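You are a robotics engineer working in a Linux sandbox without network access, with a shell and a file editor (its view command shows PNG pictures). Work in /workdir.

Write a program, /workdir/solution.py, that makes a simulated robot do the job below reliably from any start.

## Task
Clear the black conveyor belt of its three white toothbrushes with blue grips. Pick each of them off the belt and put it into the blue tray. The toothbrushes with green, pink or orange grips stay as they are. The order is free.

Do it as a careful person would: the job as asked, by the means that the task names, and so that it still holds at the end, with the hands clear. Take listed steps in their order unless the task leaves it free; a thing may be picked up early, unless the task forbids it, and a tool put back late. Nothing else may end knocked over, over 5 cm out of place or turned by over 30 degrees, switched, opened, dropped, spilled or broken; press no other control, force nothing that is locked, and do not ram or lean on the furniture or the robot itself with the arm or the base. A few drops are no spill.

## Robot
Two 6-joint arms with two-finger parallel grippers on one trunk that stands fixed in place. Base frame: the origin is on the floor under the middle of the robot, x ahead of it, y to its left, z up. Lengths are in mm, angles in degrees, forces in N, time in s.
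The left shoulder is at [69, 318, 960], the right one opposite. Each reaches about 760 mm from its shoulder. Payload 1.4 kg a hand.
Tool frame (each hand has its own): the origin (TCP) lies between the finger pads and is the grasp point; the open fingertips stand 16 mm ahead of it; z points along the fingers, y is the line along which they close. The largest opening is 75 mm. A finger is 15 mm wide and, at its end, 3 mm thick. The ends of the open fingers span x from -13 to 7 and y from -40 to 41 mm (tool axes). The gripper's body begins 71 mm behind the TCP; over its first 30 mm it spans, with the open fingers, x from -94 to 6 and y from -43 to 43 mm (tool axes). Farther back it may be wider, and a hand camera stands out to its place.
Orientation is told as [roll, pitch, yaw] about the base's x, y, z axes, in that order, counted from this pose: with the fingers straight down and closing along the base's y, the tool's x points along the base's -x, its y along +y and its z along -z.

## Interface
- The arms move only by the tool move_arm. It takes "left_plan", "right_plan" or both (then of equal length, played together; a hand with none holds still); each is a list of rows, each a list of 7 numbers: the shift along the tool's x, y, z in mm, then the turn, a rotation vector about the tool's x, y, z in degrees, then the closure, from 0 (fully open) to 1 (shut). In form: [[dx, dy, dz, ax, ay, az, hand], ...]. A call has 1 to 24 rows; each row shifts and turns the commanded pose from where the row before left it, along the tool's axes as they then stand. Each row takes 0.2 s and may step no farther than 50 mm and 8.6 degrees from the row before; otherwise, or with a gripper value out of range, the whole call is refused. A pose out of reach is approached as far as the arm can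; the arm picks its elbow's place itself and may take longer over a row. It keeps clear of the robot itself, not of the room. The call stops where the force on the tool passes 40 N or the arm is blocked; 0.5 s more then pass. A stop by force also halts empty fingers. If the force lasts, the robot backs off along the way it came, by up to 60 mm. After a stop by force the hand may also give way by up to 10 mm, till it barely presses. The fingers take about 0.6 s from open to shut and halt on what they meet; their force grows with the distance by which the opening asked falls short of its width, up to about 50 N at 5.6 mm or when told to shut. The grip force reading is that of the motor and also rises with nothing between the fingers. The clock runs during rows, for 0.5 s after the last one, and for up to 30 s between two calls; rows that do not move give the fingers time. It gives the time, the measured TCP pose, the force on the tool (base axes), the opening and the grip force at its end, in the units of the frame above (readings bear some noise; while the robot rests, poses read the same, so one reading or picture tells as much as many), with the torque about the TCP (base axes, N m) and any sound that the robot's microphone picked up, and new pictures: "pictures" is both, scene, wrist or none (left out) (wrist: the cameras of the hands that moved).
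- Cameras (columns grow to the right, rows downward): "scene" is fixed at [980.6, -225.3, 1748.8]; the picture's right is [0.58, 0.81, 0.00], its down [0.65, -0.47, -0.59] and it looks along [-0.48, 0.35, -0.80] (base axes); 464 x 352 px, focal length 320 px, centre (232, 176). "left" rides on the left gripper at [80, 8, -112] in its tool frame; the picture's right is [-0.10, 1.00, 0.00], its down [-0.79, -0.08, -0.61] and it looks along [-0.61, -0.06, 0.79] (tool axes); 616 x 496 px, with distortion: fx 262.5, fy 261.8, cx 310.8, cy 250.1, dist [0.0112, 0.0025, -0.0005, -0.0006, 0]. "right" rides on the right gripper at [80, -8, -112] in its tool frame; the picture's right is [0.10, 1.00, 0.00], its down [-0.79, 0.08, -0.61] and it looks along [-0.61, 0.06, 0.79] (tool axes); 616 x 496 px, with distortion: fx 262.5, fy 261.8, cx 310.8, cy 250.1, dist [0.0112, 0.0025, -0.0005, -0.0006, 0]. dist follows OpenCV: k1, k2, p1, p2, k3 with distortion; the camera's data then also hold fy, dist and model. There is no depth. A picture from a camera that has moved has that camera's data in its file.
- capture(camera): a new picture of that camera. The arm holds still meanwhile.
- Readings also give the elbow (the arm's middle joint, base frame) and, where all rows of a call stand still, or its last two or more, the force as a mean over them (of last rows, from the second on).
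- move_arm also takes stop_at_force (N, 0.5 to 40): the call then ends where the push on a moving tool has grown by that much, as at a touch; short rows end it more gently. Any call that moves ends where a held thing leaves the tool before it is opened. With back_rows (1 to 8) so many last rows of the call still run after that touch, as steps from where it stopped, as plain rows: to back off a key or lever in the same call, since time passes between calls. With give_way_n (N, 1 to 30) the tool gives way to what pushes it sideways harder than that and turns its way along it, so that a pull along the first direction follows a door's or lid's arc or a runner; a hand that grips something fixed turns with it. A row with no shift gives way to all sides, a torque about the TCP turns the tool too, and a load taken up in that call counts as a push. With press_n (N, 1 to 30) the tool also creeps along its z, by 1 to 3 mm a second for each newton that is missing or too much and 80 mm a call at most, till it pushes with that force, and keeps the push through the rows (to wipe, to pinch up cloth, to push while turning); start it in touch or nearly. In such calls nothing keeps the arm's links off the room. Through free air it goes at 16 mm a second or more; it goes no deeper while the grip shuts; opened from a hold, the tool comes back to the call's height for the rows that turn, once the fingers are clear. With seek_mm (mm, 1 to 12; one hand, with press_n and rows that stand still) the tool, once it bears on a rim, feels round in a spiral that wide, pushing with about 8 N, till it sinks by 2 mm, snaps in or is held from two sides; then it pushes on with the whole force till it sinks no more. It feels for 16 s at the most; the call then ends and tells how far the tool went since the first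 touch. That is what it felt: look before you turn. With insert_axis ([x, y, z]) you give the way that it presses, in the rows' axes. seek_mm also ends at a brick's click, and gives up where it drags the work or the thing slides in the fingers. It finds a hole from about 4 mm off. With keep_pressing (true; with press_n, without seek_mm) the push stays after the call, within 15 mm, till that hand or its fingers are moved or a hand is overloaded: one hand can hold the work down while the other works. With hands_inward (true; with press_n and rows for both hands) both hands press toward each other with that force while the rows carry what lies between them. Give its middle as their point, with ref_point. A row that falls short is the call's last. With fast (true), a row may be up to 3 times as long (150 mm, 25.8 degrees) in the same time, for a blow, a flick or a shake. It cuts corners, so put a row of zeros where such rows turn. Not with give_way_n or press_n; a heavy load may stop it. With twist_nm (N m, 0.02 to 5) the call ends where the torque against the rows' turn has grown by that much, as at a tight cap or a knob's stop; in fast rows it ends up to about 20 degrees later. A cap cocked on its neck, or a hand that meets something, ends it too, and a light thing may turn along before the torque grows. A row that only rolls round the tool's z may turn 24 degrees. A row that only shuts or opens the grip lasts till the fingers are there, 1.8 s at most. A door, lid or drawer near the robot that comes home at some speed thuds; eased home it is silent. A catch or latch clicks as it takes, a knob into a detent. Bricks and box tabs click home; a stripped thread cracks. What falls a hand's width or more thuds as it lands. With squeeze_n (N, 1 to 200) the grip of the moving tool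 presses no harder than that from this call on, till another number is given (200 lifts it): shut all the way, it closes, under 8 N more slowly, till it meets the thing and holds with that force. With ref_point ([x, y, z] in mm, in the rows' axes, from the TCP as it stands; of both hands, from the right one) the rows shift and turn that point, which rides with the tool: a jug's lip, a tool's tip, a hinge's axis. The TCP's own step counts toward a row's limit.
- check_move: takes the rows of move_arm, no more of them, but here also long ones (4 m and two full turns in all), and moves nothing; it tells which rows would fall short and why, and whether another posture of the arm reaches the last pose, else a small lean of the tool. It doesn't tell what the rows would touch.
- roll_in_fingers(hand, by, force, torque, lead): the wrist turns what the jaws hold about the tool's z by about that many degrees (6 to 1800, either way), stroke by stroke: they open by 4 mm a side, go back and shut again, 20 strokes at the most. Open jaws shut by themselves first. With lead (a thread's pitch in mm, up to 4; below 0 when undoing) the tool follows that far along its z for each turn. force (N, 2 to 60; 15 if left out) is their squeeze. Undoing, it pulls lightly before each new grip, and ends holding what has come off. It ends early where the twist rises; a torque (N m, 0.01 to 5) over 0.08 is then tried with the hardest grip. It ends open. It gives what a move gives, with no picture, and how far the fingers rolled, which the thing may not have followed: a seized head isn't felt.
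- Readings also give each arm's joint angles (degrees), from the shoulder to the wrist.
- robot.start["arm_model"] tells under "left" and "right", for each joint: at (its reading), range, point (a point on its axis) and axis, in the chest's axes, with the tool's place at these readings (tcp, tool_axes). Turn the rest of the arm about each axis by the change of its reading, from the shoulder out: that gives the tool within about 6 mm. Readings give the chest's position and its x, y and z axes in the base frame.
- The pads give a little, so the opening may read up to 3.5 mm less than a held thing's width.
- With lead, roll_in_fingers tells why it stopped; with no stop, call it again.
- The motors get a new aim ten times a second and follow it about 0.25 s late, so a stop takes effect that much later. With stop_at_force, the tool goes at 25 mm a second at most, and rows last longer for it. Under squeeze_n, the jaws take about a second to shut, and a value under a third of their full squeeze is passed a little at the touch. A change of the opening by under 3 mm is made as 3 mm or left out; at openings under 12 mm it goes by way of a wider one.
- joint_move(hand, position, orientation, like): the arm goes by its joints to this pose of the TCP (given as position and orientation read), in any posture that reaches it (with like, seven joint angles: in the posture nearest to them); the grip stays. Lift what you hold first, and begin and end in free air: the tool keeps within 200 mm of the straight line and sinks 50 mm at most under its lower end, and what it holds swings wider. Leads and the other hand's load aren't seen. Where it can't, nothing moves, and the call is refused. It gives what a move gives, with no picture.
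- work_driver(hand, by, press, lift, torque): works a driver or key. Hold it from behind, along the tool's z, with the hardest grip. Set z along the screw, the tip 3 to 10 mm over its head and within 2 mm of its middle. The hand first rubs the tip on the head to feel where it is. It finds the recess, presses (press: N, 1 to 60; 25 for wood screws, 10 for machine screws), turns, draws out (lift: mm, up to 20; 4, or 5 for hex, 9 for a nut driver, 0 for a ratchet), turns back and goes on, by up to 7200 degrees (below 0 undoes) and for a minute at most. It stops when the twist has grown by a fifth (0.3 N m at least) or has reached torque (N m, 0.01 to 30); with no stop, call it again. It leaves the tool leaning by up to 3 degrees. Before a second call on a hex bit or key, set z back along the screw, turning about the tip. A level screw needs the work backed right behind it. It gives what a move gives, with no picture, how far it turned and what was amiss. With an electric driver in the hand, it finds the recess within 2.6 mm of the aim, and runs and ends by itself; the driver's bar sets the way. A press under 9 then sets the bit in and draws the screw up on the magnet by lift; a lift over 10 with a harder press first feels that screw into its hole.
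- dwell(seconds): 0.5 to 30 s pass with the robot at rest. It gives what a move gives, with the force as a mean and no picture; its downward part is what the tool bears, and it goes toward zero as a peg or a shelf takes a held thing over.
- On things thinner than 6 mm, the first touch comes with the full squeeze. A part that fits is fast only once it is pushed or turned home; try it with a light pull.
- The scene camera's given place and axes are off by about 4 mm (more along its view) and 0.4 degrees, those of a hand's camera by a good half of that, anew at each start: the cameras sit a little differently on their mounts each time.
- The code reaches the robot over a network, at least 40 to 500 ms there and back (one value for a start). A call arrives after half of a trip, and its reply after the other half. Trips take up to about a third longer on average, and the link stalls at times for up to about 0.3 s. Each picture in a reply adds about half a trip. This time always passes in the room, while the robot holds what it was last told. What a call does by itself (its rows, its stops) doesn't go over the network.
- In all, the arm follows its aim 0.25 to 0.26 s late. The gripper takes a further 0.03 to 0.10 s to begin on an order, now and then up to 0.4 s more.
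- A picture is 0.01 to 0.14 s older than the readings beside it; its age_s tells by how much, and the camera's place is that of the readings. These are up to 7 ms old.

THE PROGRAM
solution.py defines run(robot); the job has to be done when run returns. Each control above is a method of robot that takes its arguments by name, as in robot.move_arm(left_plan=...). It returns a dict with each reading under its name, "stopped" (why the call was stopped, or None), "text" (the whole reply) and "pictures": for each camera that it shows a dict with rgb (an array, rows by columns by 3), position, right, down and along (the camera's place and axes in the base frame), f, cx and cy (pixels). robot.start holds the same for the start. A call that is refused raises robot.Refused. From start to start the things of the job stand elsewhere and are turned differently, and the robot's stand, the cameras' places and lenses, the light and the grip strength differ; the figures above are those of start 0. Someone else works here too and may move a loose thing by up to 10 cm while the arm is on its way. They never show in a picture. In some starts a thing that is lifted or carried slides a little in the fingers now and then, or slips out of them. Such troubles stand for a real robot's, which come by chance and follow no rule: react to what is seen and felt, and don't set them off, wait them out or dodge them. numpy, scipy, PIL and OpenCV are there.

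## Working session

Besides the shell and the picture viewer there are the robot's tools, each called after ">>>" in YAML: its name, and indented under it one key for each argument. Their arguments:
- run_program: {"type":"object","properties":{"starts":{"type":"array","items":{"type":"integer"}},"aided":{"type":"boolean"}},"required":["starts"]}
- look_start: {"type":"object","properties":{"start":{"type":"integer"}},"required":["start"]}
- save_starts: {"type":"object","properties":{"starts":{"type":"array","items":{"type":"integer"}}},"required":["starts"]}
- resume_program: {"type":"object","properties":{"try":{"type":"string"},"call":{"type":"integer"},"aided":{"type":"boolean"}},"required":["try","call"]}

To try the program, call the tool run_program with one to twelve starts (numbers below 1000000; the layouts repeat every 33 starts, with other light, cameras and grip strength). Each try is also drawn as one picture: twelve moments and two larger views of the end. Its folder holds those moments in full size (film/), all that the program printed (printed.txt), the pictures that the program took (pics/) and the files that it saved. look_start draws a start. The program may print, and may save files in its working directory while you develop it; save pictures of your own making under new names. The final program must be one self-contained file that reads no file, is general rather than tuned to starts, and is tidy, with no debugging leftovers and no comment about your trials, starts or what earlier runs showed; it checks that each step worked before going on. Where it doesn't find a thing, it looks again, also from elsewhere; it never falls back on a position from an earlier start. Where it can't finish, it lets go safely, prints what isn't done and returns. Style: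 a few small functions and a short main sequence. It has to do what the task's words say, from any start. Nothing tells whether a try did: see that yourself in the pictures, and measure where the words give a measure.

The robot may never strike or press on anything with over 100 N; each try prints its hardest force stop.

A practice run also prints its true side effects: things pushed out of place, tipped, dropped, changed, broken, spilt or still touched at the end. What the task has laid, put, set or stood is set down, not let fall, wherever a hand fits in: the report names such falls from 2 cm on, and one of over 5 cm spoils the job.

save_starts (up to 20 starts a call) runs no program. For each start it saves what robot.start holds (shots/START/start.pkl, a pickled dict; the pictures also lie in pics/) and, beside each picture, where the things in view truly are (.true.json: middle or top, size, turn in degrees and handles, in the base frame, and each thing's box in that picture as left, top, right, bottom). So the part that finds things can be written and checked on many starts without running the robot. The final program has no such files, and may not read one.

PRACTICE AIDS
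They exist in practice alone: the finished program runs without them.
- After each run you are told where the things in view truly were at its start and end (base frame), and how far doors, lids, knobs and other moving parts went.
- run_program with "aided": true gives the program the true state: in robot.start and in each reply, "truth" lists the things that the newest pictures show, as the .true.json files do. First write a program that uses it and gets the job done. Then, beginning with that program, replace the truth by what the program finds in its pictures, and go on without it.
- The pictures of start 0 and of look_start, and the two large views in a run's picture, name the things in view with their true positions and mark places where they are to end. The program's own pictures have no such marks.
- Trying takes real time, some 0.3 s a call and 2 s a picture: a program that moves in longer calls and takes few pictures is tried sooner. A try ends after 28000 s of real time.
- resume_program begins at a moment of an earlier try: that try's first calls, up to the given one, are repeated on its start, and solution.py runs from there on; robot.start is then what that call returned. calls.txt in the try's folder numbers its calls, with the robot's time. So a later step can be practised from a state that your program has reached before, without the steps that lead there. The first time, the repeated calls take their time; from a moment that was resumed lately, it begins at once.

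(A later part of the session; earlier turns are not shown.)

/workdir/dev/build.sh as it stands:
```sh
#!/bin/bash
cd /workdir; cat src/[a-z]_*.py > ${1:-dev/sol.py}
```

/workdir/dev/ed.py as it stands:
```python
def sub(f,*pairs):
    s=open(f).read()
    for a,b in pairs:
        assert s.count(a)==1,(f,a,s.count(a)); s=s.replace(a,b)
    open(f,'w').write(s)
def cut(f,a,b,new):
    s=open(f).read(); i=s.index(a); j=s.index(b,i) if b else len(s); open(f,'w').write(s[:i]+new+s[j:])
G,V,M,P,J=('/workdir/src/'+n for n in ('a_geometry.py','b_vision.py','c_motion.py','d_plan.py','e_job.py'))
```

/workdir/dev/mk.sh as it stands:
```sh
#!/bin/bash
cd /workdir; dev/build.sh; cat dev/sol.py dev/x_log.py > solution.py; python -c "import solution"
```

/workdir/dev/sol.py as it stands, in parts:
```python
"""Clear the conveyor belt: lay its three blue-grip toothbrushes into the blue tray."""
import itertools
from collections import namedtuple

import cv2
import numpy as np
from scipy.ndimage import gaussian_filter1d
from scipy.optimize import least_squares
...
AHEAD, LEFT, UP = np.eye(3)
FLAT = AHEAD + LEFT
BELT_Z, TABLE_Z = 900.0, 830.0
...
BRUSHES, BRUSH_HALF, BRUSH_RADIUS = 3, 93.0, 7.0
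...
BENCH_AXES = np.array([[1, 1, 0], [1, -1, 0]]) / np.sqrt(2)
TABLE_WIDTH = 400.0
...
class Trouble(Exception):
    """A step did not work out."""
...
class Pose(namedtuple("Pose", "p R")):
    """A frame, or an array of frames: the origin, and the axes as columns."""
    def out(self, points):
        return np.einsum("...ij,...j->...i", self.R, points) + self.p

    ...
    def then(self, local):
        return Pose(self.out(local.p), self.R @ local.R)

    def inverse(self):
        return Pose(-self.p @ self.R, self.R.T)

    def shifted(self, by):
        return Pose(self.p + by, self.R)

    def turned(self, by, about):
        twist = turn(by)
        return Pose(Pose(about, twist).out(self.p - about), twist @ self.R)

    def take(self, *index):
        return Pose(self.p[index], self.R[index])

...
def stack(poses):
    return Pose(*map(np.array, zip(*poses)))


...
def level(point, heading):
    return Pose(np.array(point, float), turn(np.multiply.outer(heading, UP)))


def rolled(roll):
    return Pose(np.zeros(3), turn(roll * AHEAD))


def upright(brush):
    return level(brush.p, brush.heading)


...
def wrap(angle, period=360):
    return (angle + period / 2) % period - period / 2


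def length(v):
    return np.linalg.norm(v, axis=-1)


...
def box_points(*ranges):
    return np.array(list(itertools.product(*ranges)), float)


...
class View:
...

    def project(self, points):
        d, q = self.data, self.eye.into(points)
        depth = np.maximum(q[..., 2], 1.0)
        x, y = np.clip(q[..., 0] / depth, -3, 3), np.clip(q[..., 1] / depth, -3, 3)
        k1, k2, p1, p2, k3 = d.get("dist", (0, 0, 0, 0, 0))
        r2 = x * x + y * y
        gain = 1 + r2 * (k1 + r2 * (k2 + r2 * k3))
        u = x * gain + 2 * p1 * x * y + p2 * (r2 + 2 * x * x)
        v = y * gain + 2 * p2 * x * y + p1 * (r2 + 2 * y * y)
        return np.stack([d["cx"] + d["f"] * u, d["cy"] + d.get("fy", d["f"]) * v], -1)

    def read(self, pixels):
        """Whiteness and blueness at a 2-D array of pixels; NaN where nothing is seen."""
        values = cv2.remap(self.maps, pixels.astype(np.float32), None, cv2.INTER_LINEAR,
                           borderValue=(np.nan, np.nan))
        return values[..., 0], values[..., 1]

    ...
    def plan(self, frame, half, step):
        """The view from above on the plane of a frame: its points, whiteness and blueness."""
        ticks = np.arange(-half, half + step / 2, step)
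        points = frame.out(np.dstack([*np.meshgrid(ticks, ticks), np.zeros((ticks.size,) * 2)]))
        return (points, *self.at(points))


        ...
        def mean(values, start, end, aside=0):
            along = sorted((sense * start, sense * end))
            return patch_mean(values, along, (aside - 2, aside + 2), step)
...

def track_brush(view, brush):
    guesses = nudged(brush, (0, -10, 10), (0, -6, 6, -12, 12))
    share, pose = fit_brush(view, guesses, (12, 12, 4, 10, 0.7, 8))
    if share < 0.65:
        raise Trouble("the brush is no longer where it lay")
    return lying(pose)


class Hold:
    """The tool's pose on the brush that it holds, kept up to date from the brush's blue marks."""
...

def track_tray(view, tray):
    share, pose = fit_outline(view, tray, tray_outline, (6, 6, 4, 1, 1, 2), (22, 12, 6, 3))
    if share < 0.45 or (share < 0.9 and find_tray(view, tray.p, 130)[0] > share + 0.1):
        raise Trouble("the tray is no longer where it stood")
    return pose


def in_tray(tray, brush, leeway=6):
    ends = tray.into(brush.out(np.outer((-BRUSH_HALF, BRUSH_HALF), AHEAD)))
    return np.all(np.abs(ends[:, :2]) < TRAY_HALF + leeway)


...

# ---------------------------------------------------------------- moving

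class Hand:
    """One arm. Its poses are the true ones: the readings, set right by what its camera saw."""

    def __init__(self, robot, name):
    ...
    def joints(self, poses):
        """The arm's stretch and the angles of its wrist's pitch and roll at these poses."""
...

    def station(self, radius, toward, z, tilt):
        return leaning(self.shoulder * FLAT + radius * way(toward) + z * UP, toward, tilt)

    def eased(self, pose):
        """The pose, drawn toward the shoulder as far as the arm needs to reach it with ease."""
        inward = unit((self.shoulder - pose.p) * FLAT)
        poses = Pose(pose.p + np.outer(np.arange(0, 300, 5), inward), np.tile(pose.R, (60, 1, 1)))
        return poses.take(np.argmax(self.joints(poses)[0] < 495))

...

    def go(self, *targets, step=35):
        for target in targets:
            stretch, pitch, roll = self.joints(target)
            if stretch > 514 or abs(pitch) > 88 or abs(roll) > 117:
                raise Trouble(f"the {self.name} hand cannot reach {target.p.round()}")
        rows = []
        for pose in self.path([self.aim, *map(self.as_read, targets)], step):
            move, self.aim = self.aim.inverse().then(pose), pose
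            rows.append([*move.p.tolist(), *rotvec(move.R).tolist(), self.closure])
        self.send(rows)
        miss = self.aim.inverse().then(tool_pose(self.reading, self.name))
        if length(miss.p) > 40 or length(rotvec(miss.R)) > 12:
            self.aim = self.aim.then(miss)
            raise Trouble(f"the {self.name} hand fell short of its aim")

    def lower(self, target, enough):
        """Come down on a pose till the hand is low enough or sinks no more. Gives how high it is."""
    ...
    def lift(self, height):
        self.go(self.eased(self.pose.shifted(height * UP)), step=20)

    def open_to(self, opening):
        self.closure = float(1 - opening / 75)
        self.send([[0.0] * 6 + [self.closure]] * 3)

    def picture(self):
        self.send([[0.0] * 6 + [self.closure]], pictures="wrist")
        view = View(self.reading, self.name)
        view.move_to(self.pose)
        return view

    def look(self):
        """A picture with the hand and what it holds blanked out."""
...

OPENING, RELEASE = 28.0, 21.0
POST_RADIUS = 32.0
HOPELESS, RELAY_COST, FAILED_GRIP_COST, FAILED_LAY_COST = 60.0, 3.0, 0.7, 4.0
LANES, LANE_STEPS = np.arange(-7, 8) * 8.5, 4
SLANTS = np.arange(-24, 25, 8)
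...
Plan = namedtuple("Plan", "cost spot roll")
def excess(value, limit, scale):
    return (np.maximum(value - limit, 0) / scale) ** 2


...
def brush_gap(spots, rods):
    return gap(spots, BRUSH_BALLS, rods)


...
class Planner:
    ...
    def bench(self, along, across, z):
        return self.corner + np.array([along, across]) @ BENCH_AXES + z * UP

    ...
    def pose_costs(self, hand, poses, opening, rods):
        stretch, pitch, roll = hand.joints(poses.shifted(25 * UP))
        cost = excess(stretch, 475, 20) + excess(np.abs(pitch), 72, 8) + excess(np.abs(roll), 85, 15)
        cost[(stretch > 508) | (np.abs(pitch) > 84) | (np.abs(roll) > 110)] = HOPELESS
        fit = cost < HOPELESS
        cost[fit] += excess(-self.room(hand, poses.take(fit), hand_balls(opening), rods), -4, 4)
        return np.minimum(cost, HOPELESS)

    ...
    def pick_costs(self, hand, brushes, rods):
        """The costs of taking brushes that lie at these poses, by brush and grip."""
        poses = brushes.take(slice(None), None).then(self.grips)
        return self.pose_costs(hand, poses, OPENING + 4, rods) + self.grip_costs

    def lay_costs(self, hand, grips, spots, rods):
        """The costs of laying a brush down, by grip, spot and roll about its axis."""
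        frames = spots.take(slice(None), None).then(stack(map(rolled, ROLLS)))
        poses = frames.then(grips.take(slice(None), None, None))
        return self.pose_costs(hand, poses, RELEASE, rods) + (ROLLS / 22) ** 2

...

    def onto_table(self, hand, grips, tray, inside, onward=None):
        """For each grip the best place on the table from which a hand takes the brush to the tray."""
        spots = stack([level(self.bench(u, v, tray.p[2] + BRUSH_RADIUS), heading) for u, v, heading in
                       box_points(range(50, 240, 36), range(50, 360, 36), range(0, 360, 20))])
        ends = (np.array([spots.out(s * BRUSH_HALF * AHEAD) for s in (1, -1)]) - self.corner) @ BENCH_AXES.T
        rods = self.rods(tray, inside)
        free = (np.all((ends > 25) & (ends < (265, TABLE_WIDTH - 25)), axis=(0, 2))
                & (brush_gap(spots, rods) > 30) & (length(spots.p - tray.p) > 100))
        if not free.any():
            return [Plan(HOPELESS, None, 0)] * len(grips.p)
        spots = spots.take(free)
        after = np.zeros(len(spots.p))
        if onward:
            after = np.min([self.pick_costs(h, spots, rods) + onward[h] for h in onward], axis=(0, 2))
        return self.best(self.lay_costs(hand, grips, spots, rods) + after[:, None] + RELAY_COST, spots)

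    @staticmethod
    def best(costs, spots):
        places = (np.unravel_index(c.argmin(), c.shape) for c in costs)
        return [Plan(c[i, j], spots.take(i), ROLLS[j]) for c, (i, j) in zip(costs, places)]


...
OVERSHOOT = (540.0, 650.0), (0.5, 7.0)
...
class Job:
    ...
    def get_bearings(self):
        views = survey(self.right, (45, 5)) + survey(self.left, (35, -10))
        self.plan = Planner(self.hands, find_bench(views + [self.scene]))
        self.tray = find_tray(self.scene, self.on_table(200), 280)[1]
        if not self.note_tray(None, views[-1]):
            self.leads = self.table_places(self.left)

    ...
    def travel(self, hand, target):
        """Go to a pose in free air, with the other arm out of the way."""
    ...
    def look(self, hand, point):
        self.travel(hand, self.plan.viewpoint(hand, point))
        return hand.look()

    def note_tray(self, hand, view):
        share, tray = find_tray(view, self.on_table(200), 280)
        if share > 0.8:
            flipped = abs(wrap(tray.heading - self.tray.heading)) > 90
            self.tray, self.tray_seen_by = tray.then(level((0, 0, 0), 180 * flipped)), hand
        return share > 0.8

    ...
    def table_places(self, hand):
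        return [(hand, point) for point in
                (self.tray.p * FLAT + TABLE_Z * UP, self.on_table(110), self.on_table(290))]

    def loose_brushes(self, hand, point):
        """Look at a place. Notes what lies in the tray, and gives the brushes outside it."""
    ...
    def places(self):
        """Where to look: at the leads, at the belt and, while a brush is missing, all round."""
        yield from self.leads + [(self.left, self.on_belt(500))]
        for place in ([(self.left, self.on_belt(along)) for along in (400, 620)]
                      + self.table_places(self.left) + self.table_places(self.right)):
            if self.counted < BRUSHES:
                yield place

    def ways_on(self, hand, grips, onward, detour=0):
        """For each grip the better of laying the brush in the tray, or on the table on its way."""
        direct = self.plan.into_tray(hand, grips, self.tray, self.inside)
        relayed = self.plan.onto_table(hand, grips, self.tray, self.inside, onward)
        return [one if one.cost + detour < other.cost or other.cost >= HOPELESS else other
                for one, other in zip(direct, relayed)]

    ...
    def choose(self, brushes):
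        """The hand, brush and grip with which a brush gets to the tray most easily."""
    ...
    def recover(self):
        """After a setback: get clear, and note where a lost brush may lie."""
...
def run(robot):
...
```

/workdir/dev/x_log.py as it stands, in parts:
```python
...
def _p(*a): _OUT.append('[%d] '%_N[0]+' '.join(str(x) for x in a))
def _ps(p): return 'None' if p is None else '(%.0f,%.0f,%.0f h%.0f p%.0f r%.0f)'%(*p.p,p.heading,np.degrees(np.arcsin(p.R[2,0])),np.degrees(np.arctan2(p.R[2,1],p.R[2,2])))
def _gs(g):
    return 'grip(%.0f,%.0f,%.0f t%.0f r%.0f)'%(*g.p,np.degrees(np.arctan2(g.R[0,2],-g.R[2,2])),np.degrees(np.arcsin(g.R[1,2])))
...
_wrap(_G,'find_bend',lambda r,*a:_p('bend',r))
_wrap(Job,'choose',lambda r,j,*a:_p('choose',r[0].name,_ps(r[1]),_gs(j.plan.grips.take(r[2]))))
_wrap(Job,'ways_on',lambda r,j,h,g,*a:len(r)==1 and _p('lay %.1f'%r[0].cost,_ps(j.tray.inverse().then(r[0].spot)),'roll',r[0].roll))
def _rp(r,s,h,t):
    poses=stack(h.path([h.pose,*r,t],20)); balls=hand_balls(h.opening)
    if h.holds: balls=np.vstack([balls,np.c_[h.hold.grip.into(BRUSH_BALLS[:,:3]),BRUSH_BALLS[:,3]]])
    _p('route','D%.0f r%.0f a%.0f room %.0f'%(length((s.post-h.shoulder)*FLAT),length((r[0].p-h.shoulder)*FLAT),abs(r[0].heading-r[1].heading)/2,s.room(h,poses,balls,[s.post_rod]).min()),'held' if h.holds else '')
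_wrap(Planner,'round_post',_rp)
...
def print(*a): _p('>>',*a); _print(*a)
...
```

>>> resume_program:
  try: "019_start105"
  call: 1

```text
start 105: the program ran to its end; ended at 279 s after 164 calls; force stops 0; side effects: none; picture: runs/020_start105/film.png
truly, at the start (base frame, mm): blank toothbrush middle [556.0, 561.0, 909.0], turned 41.0 degrees; blue tray middle [505.0, 27.0, 841.0], turned 56.0 degrees; blank toothbrush middle [487.0, 616.0, 909.0], turned 38.0 degrees; blank toothbrush middle [378.0, 640.0, 909.0], turned 50.0 degrees
truly, at the end (base frame, mm): blank toothbrush middle [491.0, -2.0, 843.0], turned -34.0 degrees; blue tray middle [506.0, 26.0, 841.0], turned 56.0 degrees; blank toothbrush middle [510.0, 24.0, 843.0], turned -34.0 degrees; blank toothbrush middle [527.0, 55.0, 843.0], turned -34.0 degrees; blank green-grip toothbrush middle [591.0, 276.0, 843.0], turned 135.0 degrees; grey tray middle [606.0, 288.0, 841.0], turned 45.0 degrees; blank pink-grip toothbrush middle [622.0, 299.0, 843.0], turned 135.0 degrees
Setback: the brush came down on something
Setback: the tray is no longer where it stood
Setback: the brush is no longer where it lay
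Setback: the brush came down on something
Done: the brushes lie in the blue tray.
```

>>> resume_program:
  try: "019_start108"
  call: 1

```text
start 108: the program ran to its end; ended at 235 s after 130 calls; force stops 0; side effects: none; picture: runs/021_start108/film.png
truly, at the start (base frame, mm): blank toothbrush middle [577.0, 485.0, 909.0], turned -119.0 degrees; blue tray middle [549.0, 35.0, 841.0], turned -65.0 degrees; blank toothbrush middle [508.0, 538.0, 909.0], turned -121.0 degrees; blank toothbrush middle [415.0, 547.0, 909.0], turned -148.0 degrees
truly, at the end (base frame, mm): blank toothbrush middle [528.0, 68.0, 843.0], turned -158.0 degrees; blue tray middle [549.0, 38.0, 841.0], turned -65.0 degrees; blank toothbrush middle [547.0, 37.0, 843.0], turned -155.0 degrees; blank toothbrush middle [564.0, 6.0, 843.0], turned -156.0 degrees; blank green-grip toothbrush middle [611.0, 296.0, 843.0], turned 135.0 degrees; grey tray middle [626.0, 308.0, 841.0], turned 45.0 degrees
Setback: the tray is no longer where it stood
Done: the brushes lie in the blue tray.
```

```bash
cd /workdir; for r in runs/02[01]_*; do echo == $r; grep -v "track 0\.[89]\|width\|bend\|route" $r/trace.txt | cut -c1-170; done
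```

```text
== runs/020_start105
[14] #s tray 1.00 (503,21,830 h146 p-0 r-1)
[14] #3 tray 1.00 (509,23,825 h146 p0 r0)
[16] #4 brushes 0.94(381,637,908 h50 p0 r2) 0.93(488,612,910 h38 p0 r-0) 0.89(557,558,910 h41 p0 r-1)
[16] choose left (381,637,908 h50 p0 r2) grip(-24,0,10 t20 r0)
[28] lower 2/-1/19.2 1/-1/13.1 0/-0/7.6 0/-0/2.1 0/-0/1.2 0/-0/0.9 0/-0/1.1 rot [ 0.1 -0.5 -0. ] Fz 2.3
[34] #8 tray 1.00 (505,20,827 h146 p-0 r1)
[34] INJECT ((55, -65, 0), 10)
[34] lay 3.2 (172,-52,8 h-116 p1 r0) roll 0
[45] lower 1/-2/25.5 0/-2/25.5 0/-2/25.0 0/-2/24.7 1/-2/24.4 0/-2/24.2 1/-1/25.9 rot [-2.8 -0.8 -0.1] Fz 6.8
[45] >> Setback: the brush came down on something
[48] #11 tray 1.00 (506,20,829 h146 p0 r1)
[48] lay 0.2 (-0,-34,11 h180 p-0 r-0) roll 0
[50] #12 ttray 1.00 [ 2.8 -5.3 -0.3] (507,26,828 h146 p1 r1)
[52] #13 ttray 0.98 [1.9 0.4 1.1] (505,27,830 h146 p0 r0)
[57] lower -1/-1/18.0 1/-1/17.4 0/1/12.8 0/-0/7.5 1/-0/3.3 rot [-0.1 -0.6 -0.1] Fz 1.8
[63] #14 tray 1.00 (506,23,829 h146 p-0 r1)
[63] #14 brushes 1.05(525,54,841 h-34 p0 r1)
[65] #15 brushes 0.93(486,614,910 h38 p0 r-0) 0.89(555,560,910 h41 p0 r-2)
[65] choose left (486,614,910 h38 p0 r-0) grip(-25,0,10 t25 r0)
[77] lower -0/-1/14.1 0/-0/10.4 -1/-0/4.1 1/-0/2.3 1/-0/1.1 1/-0/0.8 1/-0/1.2 rot [-0.2 -1.3 -0.2] Fz 1.8
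[81] INJECT ((-30, -20, 0), 0)
[81] lay 0.2 (0,34,11 h180 p-0 r0) roll 0
[84] >> Setback: the tray is no longer where it stood
[87] #20 tray 0.99 (506,25,829 h146 p-0 r1)
[87] lay 0.2 (0,0,11 h180 p0 r-0) roll 0
[89] #21 ttray 1.00 [0.2 0.1 0.4] (506,25,829 h146 p0 r0)
[91] #22 ttray 0.96 [-0.3 -0.3  0.5] (506,25,830 h146 p0 r0)
[96] lower 1/-0/18.1 -0/-0/12.6 0/-0/9.3 -1/-1/4.9 1/-0/2.8 rot [-0.3 -0.8  0.1] Fz 2.5
[102] #23 tray 1.00 (505,23,828 h146 p-0 r1)
[102] #23 brushes 1.08(508,23,841 h-34 p0 r1) 1.07(525,53,840 h-34 p0 r-0)
[104] #24 brushes 0.88(556,560,910 h41 p0 r-2)
[104] choose left (556,560,910 h41 p0 r-2) grip(-41,0,10 t30 r0)
[109] >> Setback: the brush is no longer where it lay
[112] #27 brushes 0.90(487,551,910 h42 p0 r-3)
[112] choose left (487,551,910 h42 p0 r-3) grip(-24,0,10 t20 r0)
[125] lower -1/-2/16.5 -0/-1/12.7 0/0/8.3 1/-0/4.5 2/1/0.7 1/1/0.3 1/0/0.0 1/0/0.4 rot [-0.1 -0.1 -0.2] Fz -2.3
[129] INJECT ((10, -85, 0), -8)
[129] lay 3.2 (158,-40,8 h-98 p0 r0) roll 0
[141] lower -0/-2/25.0 1/-1/24.9 1/-1/24.6 0/-1/24.0 1/-1/23.7 0/-2/23.5 0/-1/24.9 rot [-2.6 -0.3 -0.3] Fz 3.6
[141] >> Setback: the brush came down on something
[144] #33 tray 0.91 (509,18,827 h147 p1 r1)
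[144] lay 0.2 (0,34,11 h180 p-0 r0) roll 0
[146] #34 ttray 1.00 [ 4.3 -5.5  2.5] (508,25,829 h147 p0 r1)
[148] #35 ttray 0.97 [2.  0.1 0.8] (506,26,830 h147 p0 r-1)
[154] lower -4/-0/13.4 -2/-0/15.0 2/1/15.1 2/1/12.1 2/1/7.2 2/0/3.0 rot [-0.2 -0.4  0.2] Fz 2.2
[160] #36 tray 1.00 (507,24,828 h146 p-0 r1)
[160] #36 brushes 1.08(509,25,842 h-34 p0 r0) 1.07(490,-2,842 h-34 p0 r-1) 1.01(526,56,841 h-34 p0 r3)
[162] #37 brushes
[163] >> Done: the brushes lie in the blue tray.
== runs/021_start108
[14] #s tray 1.00 (553,30,830 h25 p0 r-0)
[14] #3 tray 1.00 (560,24,819 h25 p-0 r-1)
[16] #4 brushes 0.84(414,545,907 h-147 p0 r-4) 0.82(506,537,908 h-121 p0 r-1) 0.79(575,484,907 h-118 p0 r2)
[16] choose left (414,545,907 h-147 p0 r-4) grip(15,0,10 t-25 r0)
[29] lower 0/-0/19.7 1/0/14.8 0/0/9.6 -1/-0/3.9 -0/0/1.2 -0/0/1.2 -0/-0/0.7 -1/-1/1.3 rot [ 0.  -1.1 -0.1] Fz 4.5
[35] #8 held 0.96 grip(15,0,10 t-28 r0) nominal 0.88
[35] #8 tray 0.99 (546,30,828 h25 p-1 r-0)
[35] INJECT ((55, -65, 0), 10)
[35] lay 3.0 (0,-8,11 h180 p0 r-0) roll 30
[37] #9 held 0.96 grip(15,0,10 t-28 r0) nominal 0.87
[37] >> Setback: the tray is no longer where it stood
[40] #10 held 0.94 grip(15,0,10 t-28 r0) nominal 0.87
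[40] #10 tray 0.98 (549,33,828 h26 p-1 r-0)
[40] lay 1.0 (0,-26,11 h-180 p0 r-0) roll 20
[42] #11 held 0.86 grip(15,0,10 t-28 r0) nominal 0.74
[42] #11 tray 0.72 (544,32,829 h26 p-0 r-0)
[42] #11 ttray 0.72 [-2.5  1.3 -0.2] (546,33,828 h26 p-1 r-0)
[44] #12 held 0.92 grip(17,0,10 t-28 r0) nominal 0.78
[44] #12 ttray 0.93 [-0.4 -0.2 -0.1] (546,33,828 h26 p-0 r-0)
[51] lower -1/-1/17.2 -1/-2/14.4 -1/0/8.0 0/-1/5.8 1/-3/5.4 3/-6/5.2 3/-6/5.6 rot [-2.3 -0.6 -0.2] Fz 2.1
[57] #13 tray 1.00 (548,34,828 h25 p-1 r-0)
[57] #13 brushes 1.02(565,3,840 h-154 p0 r5)
[59] #14 brushes 0.84(506,538,907 h-120 p0 r-1) 0.78(574,486,907 h-118 p0 r2)
[59] choose left (506,538,907 h-120 p0 r-1) grip(1,0,10 t-30 r0)
[72] lower -0/3/18.0 1/1/16.3 -1/-0/11.3 1/-1/9.2 0/0/3.0 0/0/1.6 0/0/1.5 -0/0/1.8 rot [-0.1 -0.4  0.2] Fz 0.2
[76] INJECT ((-30, -20, 0), 0)
[76] lay 0.3 (0,0,11 h180 p-0 r-0) roll 10
[79] #18 ttray 1.00 [29.   6.3  1.2] (542,33,829 h25 p-1 r0)
[81] #19 ttray 0.97 [3.8 1.2 0.1] (544,35,829 h25 p-1 r0)
[86] lower 2/-1/22.4 0/1/14.8 0/0/11.6 0/1/6.5 1/-1/4.1 rot [-0.8 -0.6 -0. ] Fz 1.6
[92] #20 tray 1.00 (548,35,828 h25 p-1 r-0)
[92] #20 brushes 1.02(549,34,839 h-154 p0 r4) 0.99(568,2,838 h-154 p0 r4)
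[94] #21 brushes 0.78(575,486,907 h-118 p0 r3)
[94] choose left (575,486,907 h-118 p0 r3) grip(17,0,10 t-35 r0)
[107] lower 1/1/19.0 0/1/13.5 1/1/9.3 0/0/5.9 0/0/3.8 1/0/3.1 0/-0/3.0 1/0/3.2 rot [-0.2 -1.2  0.3] Fz 3.8
[111] lay 0.2 (0,34,11 h-180 p0 r0) roll 0
[114] #25 ttray 1.00 [-3.2  3.9  0.2] (544,37,828 h25 p-1 r0)
[116] #26 ttray 1.00 [-1.6  0.   0. ] (542,36,828 h25 p-1 r0)
[120] lower -2/-2/16.6 -0/-1/11.8 -1/-1/6.0 0/-1/4.4 rot [-0.9 -0.1 -0.4] Fz 2.8
[126] #27 tray 1.00 (548,35,828 h25 p-1 r-0)
[126] #27 brushes 1.02(527,65,840 h-157 p0 r4) 1.02(548,34,840 h-154 p0 r4) 1.00(566,3,840 h-154 p0 r6)
[128] #28 brushes
[129] >> Done: the brushes lie in the blue tray.
```

```bash
cd /workdir; dev/build.sh; awk 'length>100{print FILENAME": "FNR": "length": "$0}' src/*.py; python -m pyflakes dev/sol.py 2>&1 | head; python - <<'EOF'
import ast,re
s=open('/workdir/dev/sol.py').read(); t=ast.parse(s)
names=set()
for n in ast.walk(t):
    if isinstance(n,(ast.FunctionDef,ast.ClassDef)): names.add(n.name)
    if isinstance(n,ast.Name) and isinstance(n.ctx,ast.Store) and n.id.isupper(): names.add(n.id)
    if isinstance(n,ast.Attribute) and isinstance(n.ctx,ast.Store): names.add(n.attr)
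print([n for n in names if len(re.findall(r'\b'+n+r'\b',s))<2])
print(sorted([(n.end_lineno-n.lineno+1,n.name) for n in ast.walk(t) if isinstance(n,ast.FunctionDef)])[-12:])
print([n.name for n in ast.walk(t) if isinstance(n,ast.FunctionDef) and not ast.get_docstring(n) and n.end_lineno-n.lineno>4])
EOF
cat src/e_job.py
```

```text
src/b_vision.py: 95: 103:     shift = np.float32([[1, 0, -round(np.mean(along) / step)], [0, 1, -round(np.mean(across) / step)]])
src/b_vision.py: 96: 101:     return cv2.warpAffine(mean, shift, mean.shape[::-1], flags=cv2.INTER_NEAREST, borderValue=np.nan)
src/c_motion.py: 61: 104:         sweep = np.radians(abs(swing)) * max(length((q.p - self.shoulder) * FLAT) for q in (start, end))
src/c_motion.py: 63: 105:         return [start.turned(k * twist, start.p).shifted(k * shift).turned(k * swing * UP, self.shoulder)
src/c_motion.py: 92: 101:         """Come down on a pose till the hand is low enough or sinks no more. Gives how high it is."""
src/d_plan.py: 63: 101:         costs.append(((s + 15) / 45) ** 2 + excess(s, 15, 25) + excess(tilt, 22, 14) + abs(roll) / 5)
src/d_plan.py: 119: 101:         cost = excess(stretch, 475, 20) + excess(np.abs(pitch), 72, 8) + excess(np.abs(roll), 85, 15)
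src/d_plan.py: 130: 105:         return poses.take(np.argmin(self.pose_costs(hand, poses, OPENING, [self.post_rod]) + tilts / 25))
src/d_plan.py: 144: 104:         """For each grip the best place in the tray that leaves nearer lanes for the brushes to come."""
src/d_plan.py: 159: 102:         """For each grip the best place on the table from which a hand takes the brush to the tray."""
src/d_plan.py: 160: 102:         spots = stack([level(self.bench(u, v, tray.p[2] + BRUSH_RADIUS), heading) for u, v, heading in
src/d_plan.py: 162: 108:         ends = (np.array([spots.out(s * BRUSH_HALF * AHEAD) for s in (1, -1)]) - self.corner) @ BENCH_AXES.T
src/d_plan.py: 171: 102:             after = np.min([self.pick_costs(h, spots, rods) + onward[h] for h in onward], axis=(0, 2))
src/d_plan.py: 172: 103:         return self.best(self.lay_costs(hand, grips, spots, rods) + after[:, None] + RELAY_COST, spots)
src/e_job.py: 135: 102:                 rods = self.plan.rods(self.tray, self.inside + [b for b in brushes if b is not brush])
src/e_job.py: 189: 101:             if not any(self.note_tray(hand, self.look(*place)) for place in self.table_places(hand)):
src/e_job.py: 233: 106:             self.lay(hand, self.plan.onto_table(hand, stack([hand.hold.grip]), self.tray, self.inside)[0])
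python3.13: No module named pyflakes
[]
[(16, 'pick'), (16, 'round_post'), (17, 'brush_guesses'), (17, 'loose_brushes'), (17, 'run'), (19, 'brush_scores'), (19, 'find_bend'), (19, 'tray_guess'), (20, 'edge_points'), (26, 'brush_outline'), (26, 'lay'), (28, 'fit_outline')]
['track_brush', 'run', '__init__', 'project', 'misfit', 'send', 'go', 'pose_costs', '__init__', 'get_bearings', 'note_tray', 'pick', 'lay', 'deliver']


# ---------------------------------------------------------------- the job

PARKED = {"left": 35, "right": -5}
MOST_STEPS, MOST_SETBACKS, MOST_TOUCH_UPS = 40, 12, 3

# The soft wrist lets the fingers slide ahead as they touch down: the arm's reach, and how far.
OVERSHOOT = (540.0, 650.0), (0.5, 7.0)


def survey(hand, bearings):
    """Look round from near the shoulder, and learn how the hand sits off its readings."""
    hand.bend = np.zeros(3)
    hand.go(hand.pose.shifted(max(0, BELT_Z + 75 - hand.pose.p[2]) * UP))
    hand.open_to(0)
    views = []
    for toward in bearings:
        hand.go(hand.station(220, toward, 1040, 25))
        views.append(hand.look())
    hand.bend = find_bend(views, hand.shoulder)
    for view in views:
        view.move_to(hand.true(view.tool))
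    hand.go(hand.station(220, PARKED[hand.name], 1020, 25))
    return views


class Job:
    """What is known of the workplace, and the steps of the work."""

    def __init__(self, robot):
        self.scene = View(robot.start, "scene")
        self.left, self.right = self.hands = Hand(robot, "left"), Hand(robot, "right")
        self.plan = self.tray = self.tray_seen_by = self.busy = None
        self.contents, self.counted, self.leads, self.shaken = [], 0, [], False
        self.touch_ups = 0

    @property
    def inside(self):
        return [self.tray.then(brush) for brush in self.contents]

    def on_table(self, across):
        return self.plan.bench(120, across, TABLE_Z)

    def on_belt(self, along):
        return self.plan.bench(along, np.mean(BELT_SIDES), BELT_Z)

    def get_bearings(self):
        views = survey(self.right, (45, 5)) + survey(self.left, (35, -10))
        self.plan = Planner(self.hands, find_bench(views + [self.scene]))
        self.tray = find_tray(self.scene, self.on_table(200), 280)[1]
        if not self.note_tray(None, views[-1]):
            self.leads = self.table_places(self.left)

    def park(self):
        if self.busy:
            self.travel(self.busy, self.busy.station(220, PARKED[self.busy.name], 1020, 25))
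            self.busy = None

    def travel(self, hand, target):
        """Go to a pose in free air, with the other arm out of the way."""
        if hand is not self.busy:
            self.park()
            self.busy = hand
        if self.plan.side(hand, hand.pose.p) == self.plan.side(hand, target.p):
            hand.go(target)
        else:
            hand.go(*self.plan.round_post(hand, target), target, step=48)

    def look(self, hand, point):
        self.travel(hand, self.plan.viewpoint(hand, point))
        return hand.look()

    def note_tray(self, hand, view):
        share, tray = find_tray(view, self.on_table(200), 280)
        if share > 0.8:
            flipped = abs(wrap(tray.heading - self.tray.heading)) > 90
            self.tray, self.tray_seen_by = tray.then(level((0, 0, 0), 180 * flipped)), hand
        return share > 0.8

    def note_contents(self, laid, seen):
        """Keep the brushes seen in the tray, and those laid there that the picture hides."""
        hidden = [old for old in self.inside if all(length(old.p - new.p) > 20 for new in seen)]
        kept = laid + hidden[:max(0, len(self.contents) - len(laid))]
        self.contents = [self.tray.inverse().then(brush) for brush in kept]

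    def table_places(self, hand):
        return [(hand, point) for point in
                (self.tray.p * FLAT + TABLE_Z * UP, self.on_table(110), self.on_table(290))]

    def loose_brushes(self, hand, point):
        """Look at a place. Notes what lies in the tray, and gives the brushes outside it."""
        view = self.look(hand, point)
        if point[2] == BELT_Z:
            return list(filter(self.plan.lies_on_belt, find_brushes(view, point, 230, 0.45)))
        tray_shows = self.note_tray(hand, view)
        if tray_shows:
            point = point * FLAT + (self.tray.p[2] + TRAY_FLOOR / 2) * UP
        brushes = find_brushes(view, point, 230, 0.58, self.inside)
        laid = [brush for brush in brushes if in_tray(self.tray, brush)]
        if tray_shows and length(point - self.tray.p) < 110:
            if self.touch_ups < MOST_TOUCH_UPS:
                flat = [brush for brush in laid if not on_rim(view, self.tray, brush)]
                laid, self.touch_ups = flat, self.touch_ups + (len(flat) < len(laid))
            self.note_contents(laid, brushes)
        self.counted = max(self.counted, len(laid))
        return [brush for brush in brushes if all(brush is not other for other in laid)]

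    def places(self):
        """Where to look: at the leads, at the belt and, while a brush is missing, all round."""
        yield from self.leads + [(self.left, self.on_belt(500))]
        for place in ([(self.left, self.on_belt(along)) for along in (400, 620)]
                      + self.table_places(self.left) + self.table_places(self.right)):
            if self.counted < BRUSHES:
                yield place

    def ways_on(self, hand, grips, onward, detour=0):
        """For each grip the better of laying the brush in the tray, or on the table on its way."""
        direct = self.plan.into_tray(hand, grips, self.tray, self.inside)
        relayed = self.plan.onto_table(hand, grips, self.tray, self.inside, onward)
        return [one if one.cost + detour < other.cost or other.cost >= HOPELESS else other
                for one, other in zip(direct, relayed)]

    def onward(self):
        return {hand: np.array([plan.cost for plan in
                                self.plan.into_tray(hand, self.plan.grips, self.tray, self.inside)])
                for hand in self.hands}

    def choose(self, brushes):
        """The hand, brush and grip with which a brush gets to the tray most easily."""
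        onward, options = self.onward(), []
        for hand in self.hands:
            later = [plan.cost for plan in self.ways_on(hand, self.plan.grips, onward)]
            for brush in brushes:
                rods = self.plan.rods(self.tray, self.inside + [b for b in brushes if b is not brush])
                costs = self.plan.pick_costs(hand, stack([upright(brush)]), rods)[0] + later
                options.append((costs.min(), hand, brush, costs.argmin()))
        cost, *choice = min(options, key=lambda option: option[0])
        if cost >= HOPELESS:
            raise Trouble("no hand can get that brush to the tray")
        return choice

    def pick(self, hand, brush, number):
        grip = self.plan.grips.take(number)
        self.plan.grip_costs[number] += FAILED_GRIP_COST
        hand.open_to(OPENING)
        for height in (65, 28):
            self.travel(hand, hand.eased(upright(brush).then(grip).shifted(height * UP)))
            brush = track_brush(hand.look(), brush)
        if hand.lower(upright(brush).then(grip), -12) > 11:
            raise Trouble("the fingers came down on something")
        hand.open_to(0)
        hand.hold, self.counted = Hold(grip, hand.picture(), brush.R[2, 2] > 0.7), 0
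        hand.lift(20)
        hand.lift(45)
        if not hand.holds:
            raise Trouble("the brush did not stay in the fingers")
        self.plan.grip_costs[number] -= FAILED_GRIP_COST

    def lay(self, hand, plan):
        if plan.cost >= HOPELESS:
            raise Trouble("there is no place to lay the brush")
        to_tray = in_tray(self.tray, plan.spot)
        place = self.tray.inverse().then(plan.spot)

        def target():
            grip = hand.hold.grip
            pose = self.tray.then(place).then(rolled(plan.roll)).then(grip)
            slide = np.interp(length((pose.p - hand.shoulder) * FLAT), *OVERSHOOT)
            return pose.shifted(-slide * np.sign(grip.R[0, 2]) * plan.spot.R[:, 0])

        for height in (70, 34):
            self.travel(hand, hand.eased(target().shifted(height * UP)))
            view = hand.look()
            if to_tray:
                self.tray = track_tray(view, self.tray)
        if hand.lower(target(), 4.5 if to_tray else -12) > (12 if to_tray else 18):
            hand.hold.failures += 1
            raise Trouble("the brush came down on something")
        hand.open_to(RELEASE)
        hand.hold, self.contents = None, self.contents + [place] * bool(to_tray)
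        self.leads = [(hand, (self.tray if to_tray else plan.spot).p * FLAT + TABLE_Z * UP)]
        hand.go(Pose(hand.pose.out(-18 * UP), hand.pose.R))
        hand.lift(50)
        hand.open_to(0)

    def deliver(self, hand):
        if self.tray_seen_by is not hand:
            if not any(self.note_tray(hand, self.look(*place)) for place in self.table_places(hand)):
                raise Trouble("the blue tray is not to be seen")
        detour = FAILED_LAY_COST * hand.hold.failures
        self.lay(hand, self.ways_on(hand, stack([hand.hold.grip]), self.onward(), detour)[0])

    def fetch(self):
        """Look for a brush outside the tray and take it. False if there is none."""
        for seer, point in self.places():
            brushes = self.loose_brushes(seer, point)
            if brushes:
                hand, brush, grip = self.choose(brushes)
                self.leads = [(hand, brush.p * FLAT + point * UP)]
                if hand is seer:
                    self.pick(hand, brush, grip)
                return True
        return False

    def recover(self):
        """After a setback: get clear, and note where a lost brush may lie."""
        hand, self.shaken = self.busy, False
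        if hand and self.plan.side(hand, hand.pose.p) < 0:
            self.tray_seen_by = None
            if hand.hold and not hand.holds:
                self.leads = self.table_places(hand)
        if hand and not hand.holds:
            hand.hold = None
        if hand and hand.pose.p[2] < 980:
            hand.lift(40)

    def step(self):
        """Do the next thing. False once there is nothing left to do."""
        if self.shaken:
            self.recover()
        if self.plan is None:
            self.get_bearings()
        if self.busy and self.busy.holds:
            self.deliver(self.busy)
            return True
        return self.fetch()

    def leave(self):
        """Lay on the table what a hand still holds, and draw back."""
        hand = self.busy
        if hand and hand.holds:
            self.lay(hand, self.plan.onto_table(hand, stack([hand.hold.grip]), self.tray, self.inside)[0])
        self.park()


def run(robot):
    job, setbacks = Job(robot), 0
    for _ in range(MOST_STEPS):
        try:
            if setbacks > MOST_SETBACKS or not job.step():
                break
        except (Trouble, robot.Refused) as trouble:
            print("Setback:", trouble)
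            job.shaken, setbacks = True, setbacks + 1
    try:
        job.leave()
    except (Trouble, robot.Refused) as trouble:
        print("Could not draw back:", trouble)
    if job.counted < BRUSHES:
        print(f"Not done: only {job.counted} of the {BRUSHES} brushes were seen in the tray.")
    else:
        print("Done: the brushes lie in the blue tray.")
```

```bash
cd /workdir; cp -r src src_v4; cd dev; cat > /tmp/e4.py <<'EOF'
from ed import *
sub(G,('''"""Clear the conveyor belt: lay its three blue-grip toothbrushes into the blue tray."""
''','''"""Clear the conveyor belt: lay its three blue-grip toothbrushes into the blue tray.

Brushes and tray are found by fitting their outlines to the hand cameras' pictures, and fitted
anew on the way down to each grip and each release. The left hand takes the brushes off the belt.
Where it cannot reach into the tray, it lays them on the table for the right hand.
"""
'''))
sub(V,('''    shift = np.float32([[1, 0, -round(np.mean(along) / step)], [0, 1, -round(np.mean(across) / step)]])
    return cv2.warpAffine(mean, shift, mean.shape[::-1], flags=cv2.INTER_NEAREST, borderValue=np.nan)
''','''    shift = np.c_[np.eye(2), -np.round(np.mean([along, across], 1) / step)]
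    return cv2.warpAffine(mean, shift, mean.shape[::-1], flags=cv2.INTER_NEAREST,
                          borderValue=np.nan)
'''),
('''def track_brush(view, brush):
''','''def track_brush(view, brush):
    """A known brush's pose in a new picture."""
'''),
('''def track_tray(view, tray):
''','''def track_tray(view, tray):
    """The known tray's pose in a new picture."""
'''),
('''    def project(self, points):
''','''    def project(self, points):
        """The pixels at which points of the base frame show."""
'''))
sub(M,('''        sweep = np.radians(abs(swing)) * max(length((q.p - self.shoulder) * FLAT) for q in (start, end))
        count = int(max((length(shift) + sweep) / step, (length(twist) + abs(swing)) / 7)) + 1
        return [start.turned(k * twist, start.p).shifted(k * shift).turned(k * swing * UP, self.shoulder)
                for k in np.arange(1, count + 1) / count]
''','''        sweep = np.radians(abs(swing)) * max(self.radius(start), self.radius(end))
        count = int(max((length(shift) + sweep) / step, (length(twist) + abs(swing)) / 7)) + 1
        return [start.turned(k * twist, start.p).shifted(k * shift)
                .turned(k * swing * UP, self.shoulder) for k in np.arange(1, count + 1) / count]
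'''),
('''    def station(self''','''    def radius(self, pose):
        return length((pose.p - self.shoulder) * FLAT)

    def station(self'''),
('"""Come down on a pose till the hand is low enough or sinks no more. Gives how high it is."""',
 '"""Come down on a pose till low enough, or the hand sinks no more. Gives its height."""'),
('''    def go(self, *targets, step=35):
''','''    def go(self, *targets, step=35):
        """Move through poses, and check that the hand got to the last."""
'''),
('''    def picture(self):
''','''    def let_go(self):
        """Open a little, back away along the fingers and rise."""
        self.open_to(RELEASE)
        self.hold = None
        self.go(Pose(self.pose.out(-18 * UP), self.pose.R))
        self.lift(50)
        self.open_to(0)

    def picture(self):
'''),
('''# ---------------------------------------------------------------- moving
''','''# ---------------------------------------------------------------- moving

OPENING, RELEASE = 28.0, 21.0

'''))
sub(P,('''OPENING, RELEASE = 28.0, 21.0
''',''),
('''HOPELESS, RELAY_COST, FAILED_GRIP_COST, FAILED_LAY_COST = 60.0, 3.0, 0.7, 4.0
''','''HOPELESS, RELAY_COST, OTHER_HAND_COST = 60.0, 3.0, 1.0
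FAILED_GRIP_COST, FAILED_LAY_COST = 0.7, 4.0
'''),
('''        costs.append(((s + 15) / 45) ** 2 + excess(s, 15, 25) + excess(tilt, 22, 14) + abs(roll) / 5)
''','''        off_middle = ((s + 15) / 45) ** 2 + excess(s, 15, 25)
        costs.append(off_middle + excess(tilt, 22, 14) + abs(roll) / 5)
'''),
('''        stretch, pitch, roll = hand.joints(poses.shifted(25 * UP))
        cost = excess(stretch, 475, 20) + excess(np.abs(pitch), 72, 8) + excess(np.abs(roll), 85, 15)
        cost[(stretch > 508) | (np.abs(pitch) > 84) | (np.abs(roll) > 110)] = HOPELESS
''','''        """How near the poses come to the limits of the arm's joints and to the rods."""
        stretch, pitch, roll = np.abs(hand.joints(poses.shifted(25 * UP)))
        cost = excess(stretch, 475, 20) + excess(pitch, 72, 8) + excess(roll, 85, 15)
        cost[(stretch > 508) | (pitch > 84) | (roll > 110)] = HOPELESS
'''),
('''        return poses.take(np.argmin(self.pose_costs(hand, poses, OPENING, [self.post_rod]) + tilts / 25))
''','''        costs = self.pose_costs(hand, poses, OPENING, [self.post_rod]) + tilts / 25
        return poses.take(np.argmin(costs))
'''),
('"""For each grip the best place in the tray that leaves nearer lanes for the brushes to come."""',
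 '"""For each grip the best place in the tray that leaves nearer lanes for later brushes."""'))
cut(P,'    def onto_table(','    @staticmethod','''    def free_spots(self, tray, rods):
        """Poses in which a brush lies on the table, clear of its edges and of the tray."""
        grid = box_points(range(50, 240, 36), range(50, 360, 36), range(0, 360, 20))
        spots = stack([level(self.bench(u, v, tray.p[2] + BRUSH_RADIUS), h) for u, v, h in grid])
        ends = np.array([spots.out(s * BRUSH_HALF * AHEAD) for s in (1, -1)])
        ends = (ends - self.corner) @ BENCH_AXES.T
        return spots.take(np.all((ends > 25) & (ends < (265, TABLE_WIDTH - 25)), axis=(0, 2))
                          & (brush_gap(spots, rods) > 30) & (length(spots.p - tray.p) > 100))

    def onto_table(self, hand, grips, tray, inside, onward=None):
        """For each grip the best place on the table from which a brush gets on to the tray."""
        rods = self.rods(tray, inside)
        spots = self.free_spots(tray, rods)
        if not len(spots.p):
            return [Plan(HOPELESS, None, 0)] * len(grips.p)
        costs = self.lay_costs(hand, grips, spots, rods) + RELAY_COST
        if onward:
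            after = [self.pick_costs(taker, spots, rods) + onward[taker] for taker in onward]
            costs += np.min(after, axis=(0, 2))[:, None]
        return self.best(costs, spots)

''')
sub(J,('''class Job:
''','''def laying_pose(hand, spot, roll):
    """The tool's pose at which the brush that it holds lies on a spot."""
    pose = spot.then(rolled(roll)).then(hand.hold.grip)
    slide = np.interp(hand.radius(pose), *OVERSHOOT) * np.sign(hand.hold.grip.R[0, 2])
    return pose.shifted(-slide * spot.R[:, 0])


class Job:
'''),
('''        self.contents, self.counted, self.leads, self.shaken = [], 0, [], False
        self.touch_ups = 0
''','''        self.contents, self.leads = [], []
        self.counted, self.touch_ups, self.shaken = 0, 0, False
'''),
('''    def get_bearings(self):
''','''    def get_bearings(self):
        """Find the bench and the tray."""
'''),
('''    def note_tray(self, hand, view):
''','''    def note_tray(self, hand, view):
        """Take the tray's pose from a picture. False if it does not show well."""
'''),
('''    def onward(self):
''','''    def onward(self):
        """For each hand and grip the cost of laying a brush in the tray."""
'''))
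cut(J,'    def choose(','    def recover(','''    def choose(self, seer, brushes):
        """The cost, hand, brush and grip with which a brush gets to the tray most easily."""
        onward, options = self.onward(), []
        for hand in self.hands:
            later = np.array([plan.cost for plan in self.ways_on(hand, self.plan.grips, onward)])
            later += OTHER_HAND_COST * (hand is not seer)
            for brush in brushes:
                others = self.inside + [other for other in brushes if other is not brush]
                rods = self.plan.rods(self.tray, others)
                costs = self.plan.pick_costs(hand, stack([upright(brush)]), rods)[0] + later
                options.append((costs.min(), hand, brush, costs.argmin()))
        return min(options, key=lambda option: option[0])

    def pick(self, hand, brush, number):
        """Close in on a brush by sight, grip and lift it. A grip that fails becomes dearer."""
        grip = self.plan.grips.take(number)
        self.plan.grip_costs[number] += FAILED_GRIP_COST
        hand.open_to(OPENING)
        for height in (65, 28):
            self.travel(hand, hand.eased(upright(brush).then(grip).shifted(height * UP)))
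            brush = track_brush(hand.look(), brush)
        if hand.lower(upright(brush).then(grip), -12) > 11:
            raise Trouble("the fingers came down on something")
        hand.open_to(0)
        hand.hold, self.counted = Hold(grip, hand.picture(), marks_show=brush.R[2, 2] > 0.7), 0
        hand.lift(20)
        hand.lift(45)
        if not hand.holds:
            raise Trouble("the brush did not stay in the fingers")
        self.plan.grip_costs[number] -= FAILED_GRIP_COST

    def lay(self, hand, plan, wherever=False):
        """Set the brush down in the tray or on the table; if need be, wherever it bears."""
        if plan.cost >= HOPELESS:
            raise Trouble("there is no place to lay the brush")
        spot, place = plan.spot, self.tray.inverse().then(plan.spot)
        to_tray = in_tray(self.tray, spot)
        for height in (70, 34):
            self.travel(hand, hand.eased(laying_pose(hand, spot, plan.roll).shifted(height * UP)))
            view = hand.look()
            if to_tray:
                self.tray = track_tray(view, self.tray)
                spot = self.tray.then(place)
        enough, too_high = (4.5, 12) if to_tray else (-12, 18)
        if hand.lower(laying_pose(hand, spot, plan.roll), enough) > too_high and not wherever:
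            hand.hold.failures += 1
            raise Trouble("the brush came down on something")
        if to_tray:
            self.contents.append(place)
        self.leads = [(hand, (self.tray if to_tray else spot).p * FLAT + TABLE_Z * UP)]
        hand.let_go()

    def deliver(self, hand):
        """Take the brush in the hand to the tray, or a stage on the way there."""
        sightings = (self.note_tray(hand, self.look(*place)) for place in self.table_places(hand))
        if self.tray_seen_by is not hand and not any(sightings):
            raise Trouble("the blue tray is not to be seen")
        detour = FAILED_LAY_COST * hand.hold.failures
        self.lay(hand, self.ways_on(hand, stack([hand.hold.grip]), self.onward(), detour)[0])

    def fetch(self):
        """Look for a brush outside the tray and take it. False if there is none in reach."""
        for seer, point in self.places():
            brushes = self.loose_brushes(seer, point)
            if not brushes:
                continue
            cost, hand, brush, grip = self.choose(seer, brushes)
            if cost < HOPELESS:
                self.leads = [(hand, brush.p * FLAT + point * UP)]
                if hand is seer:
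                    self.pick(hand, brush, grip)
                return True
        return False

''')
sub(J,('''        hand = self.busy
        if hand and hand.holds:
            self.lay(hand, self.plan.onto_table(hand, stack([hand.hold.grip]), self.tray, self.inside)[0])
''','''        if self.shaken:
            self.recover()
        hand = self.busy
        if hand and hand.holds:
            plans = self.plan.onto_table(hand, stack([hand.hold.grip]), self.tray, self.inside)
            self.lay(hand, plans[0], wherever=True)
'''))
sub('/workdir/dev/x_log.py',("_p('choose',r[0].name,_ps(r[1]),_gs(j.plan.grips.take(r[2])))","_p('choose',r[1].name,_ps(r[2]),_gs(j.plan.grips.take(r[3])),'cost %.1f'%r[0])"),
("abs(r[0].heading-r[1].heading)/2","abs(wrap(r[0].heading-r[1].heading))/2"))
EOF
PYTHONPATH=. python /tmp/e4.py; cd ..; dev/mk.sh; awk 'length>100{print FILENAME": "FNR": "length": "$0}' src/*.py; python - <<'EOF'
import re
s=open('/workdir/dev/sol.py').read()
print(s.count('\n'), re.findall(r'\n{4,}.*',s))
EOF
```

```text
1157 ['\n\n\n\n# ---------------------------------------------------------------- planning']
```

```bash
cd /workdir; python - <<'EOF'
p='/workdir/src/c_motion.py'; s=open(p).read().rstrip('\n')+'\n'; open(p,'w').write(s)
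import re,subprocess
subprocess.run(['dev/build.sh']); s=open('dev/sol.py').read(); print(re.findall(r'\n{4,}.*',s), re.findall(r'\S\n{1,2}# ----.*',s))
EOF
dev/mk.sh; cat >> solution.py <<'EOF'

def _never(s,h): raise Trouble('injected')
Job.deliver=_never
EOF
python -c "import solution"
```

```text
[] []
```

>>> resume_program:
  try: "019_start104"
  call: 1

```text
start 104: the program ran to its end; ended at 72 s after 51 calls; force stops 0; side effects: none; picture: runs/022_start104/film.png
truly, at the start (base frame, mm): blank toothbrush middle [494.0, 474.0, 909.0], turned -151.0 degrees; blue tray middle [624.0, -55.0, 841.0], turned 7.0 degrees; blank toothbrush middle [473.0, 532.0, 909.0], turned 46.0 degrees; blank toothbrush middle [379.0, 574.0, 909.0], turned 37.0 degrees
truly, at the end (base frame, mm): blank toothbrush middle [494.0, 474.0, 909.0], turned -151.0 degrees; blue tray middle [624.0, -55.0, 841.0], turned 7.0 degrees; blank toothbrush middle [430.0, -30.0, 839.0], turned -60.0 degrees; blank toothbrush middle [379.0, 574.0, 909.0], turned 37.0 degrees
Setback: injected
Setback: injected
Setback: injected
Setback: injected
Setback: injected
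Setback: injected
Setback: injected
Setback: injected
Setback: injected
Setback: injected
Setback: injected
Setback: injected
Setback: injected
Not done: only 0 of the 3 brushes were seen in the tray.
```

```bash
cd /workdir; dev/mk.sh
```

```text
(no output)
```

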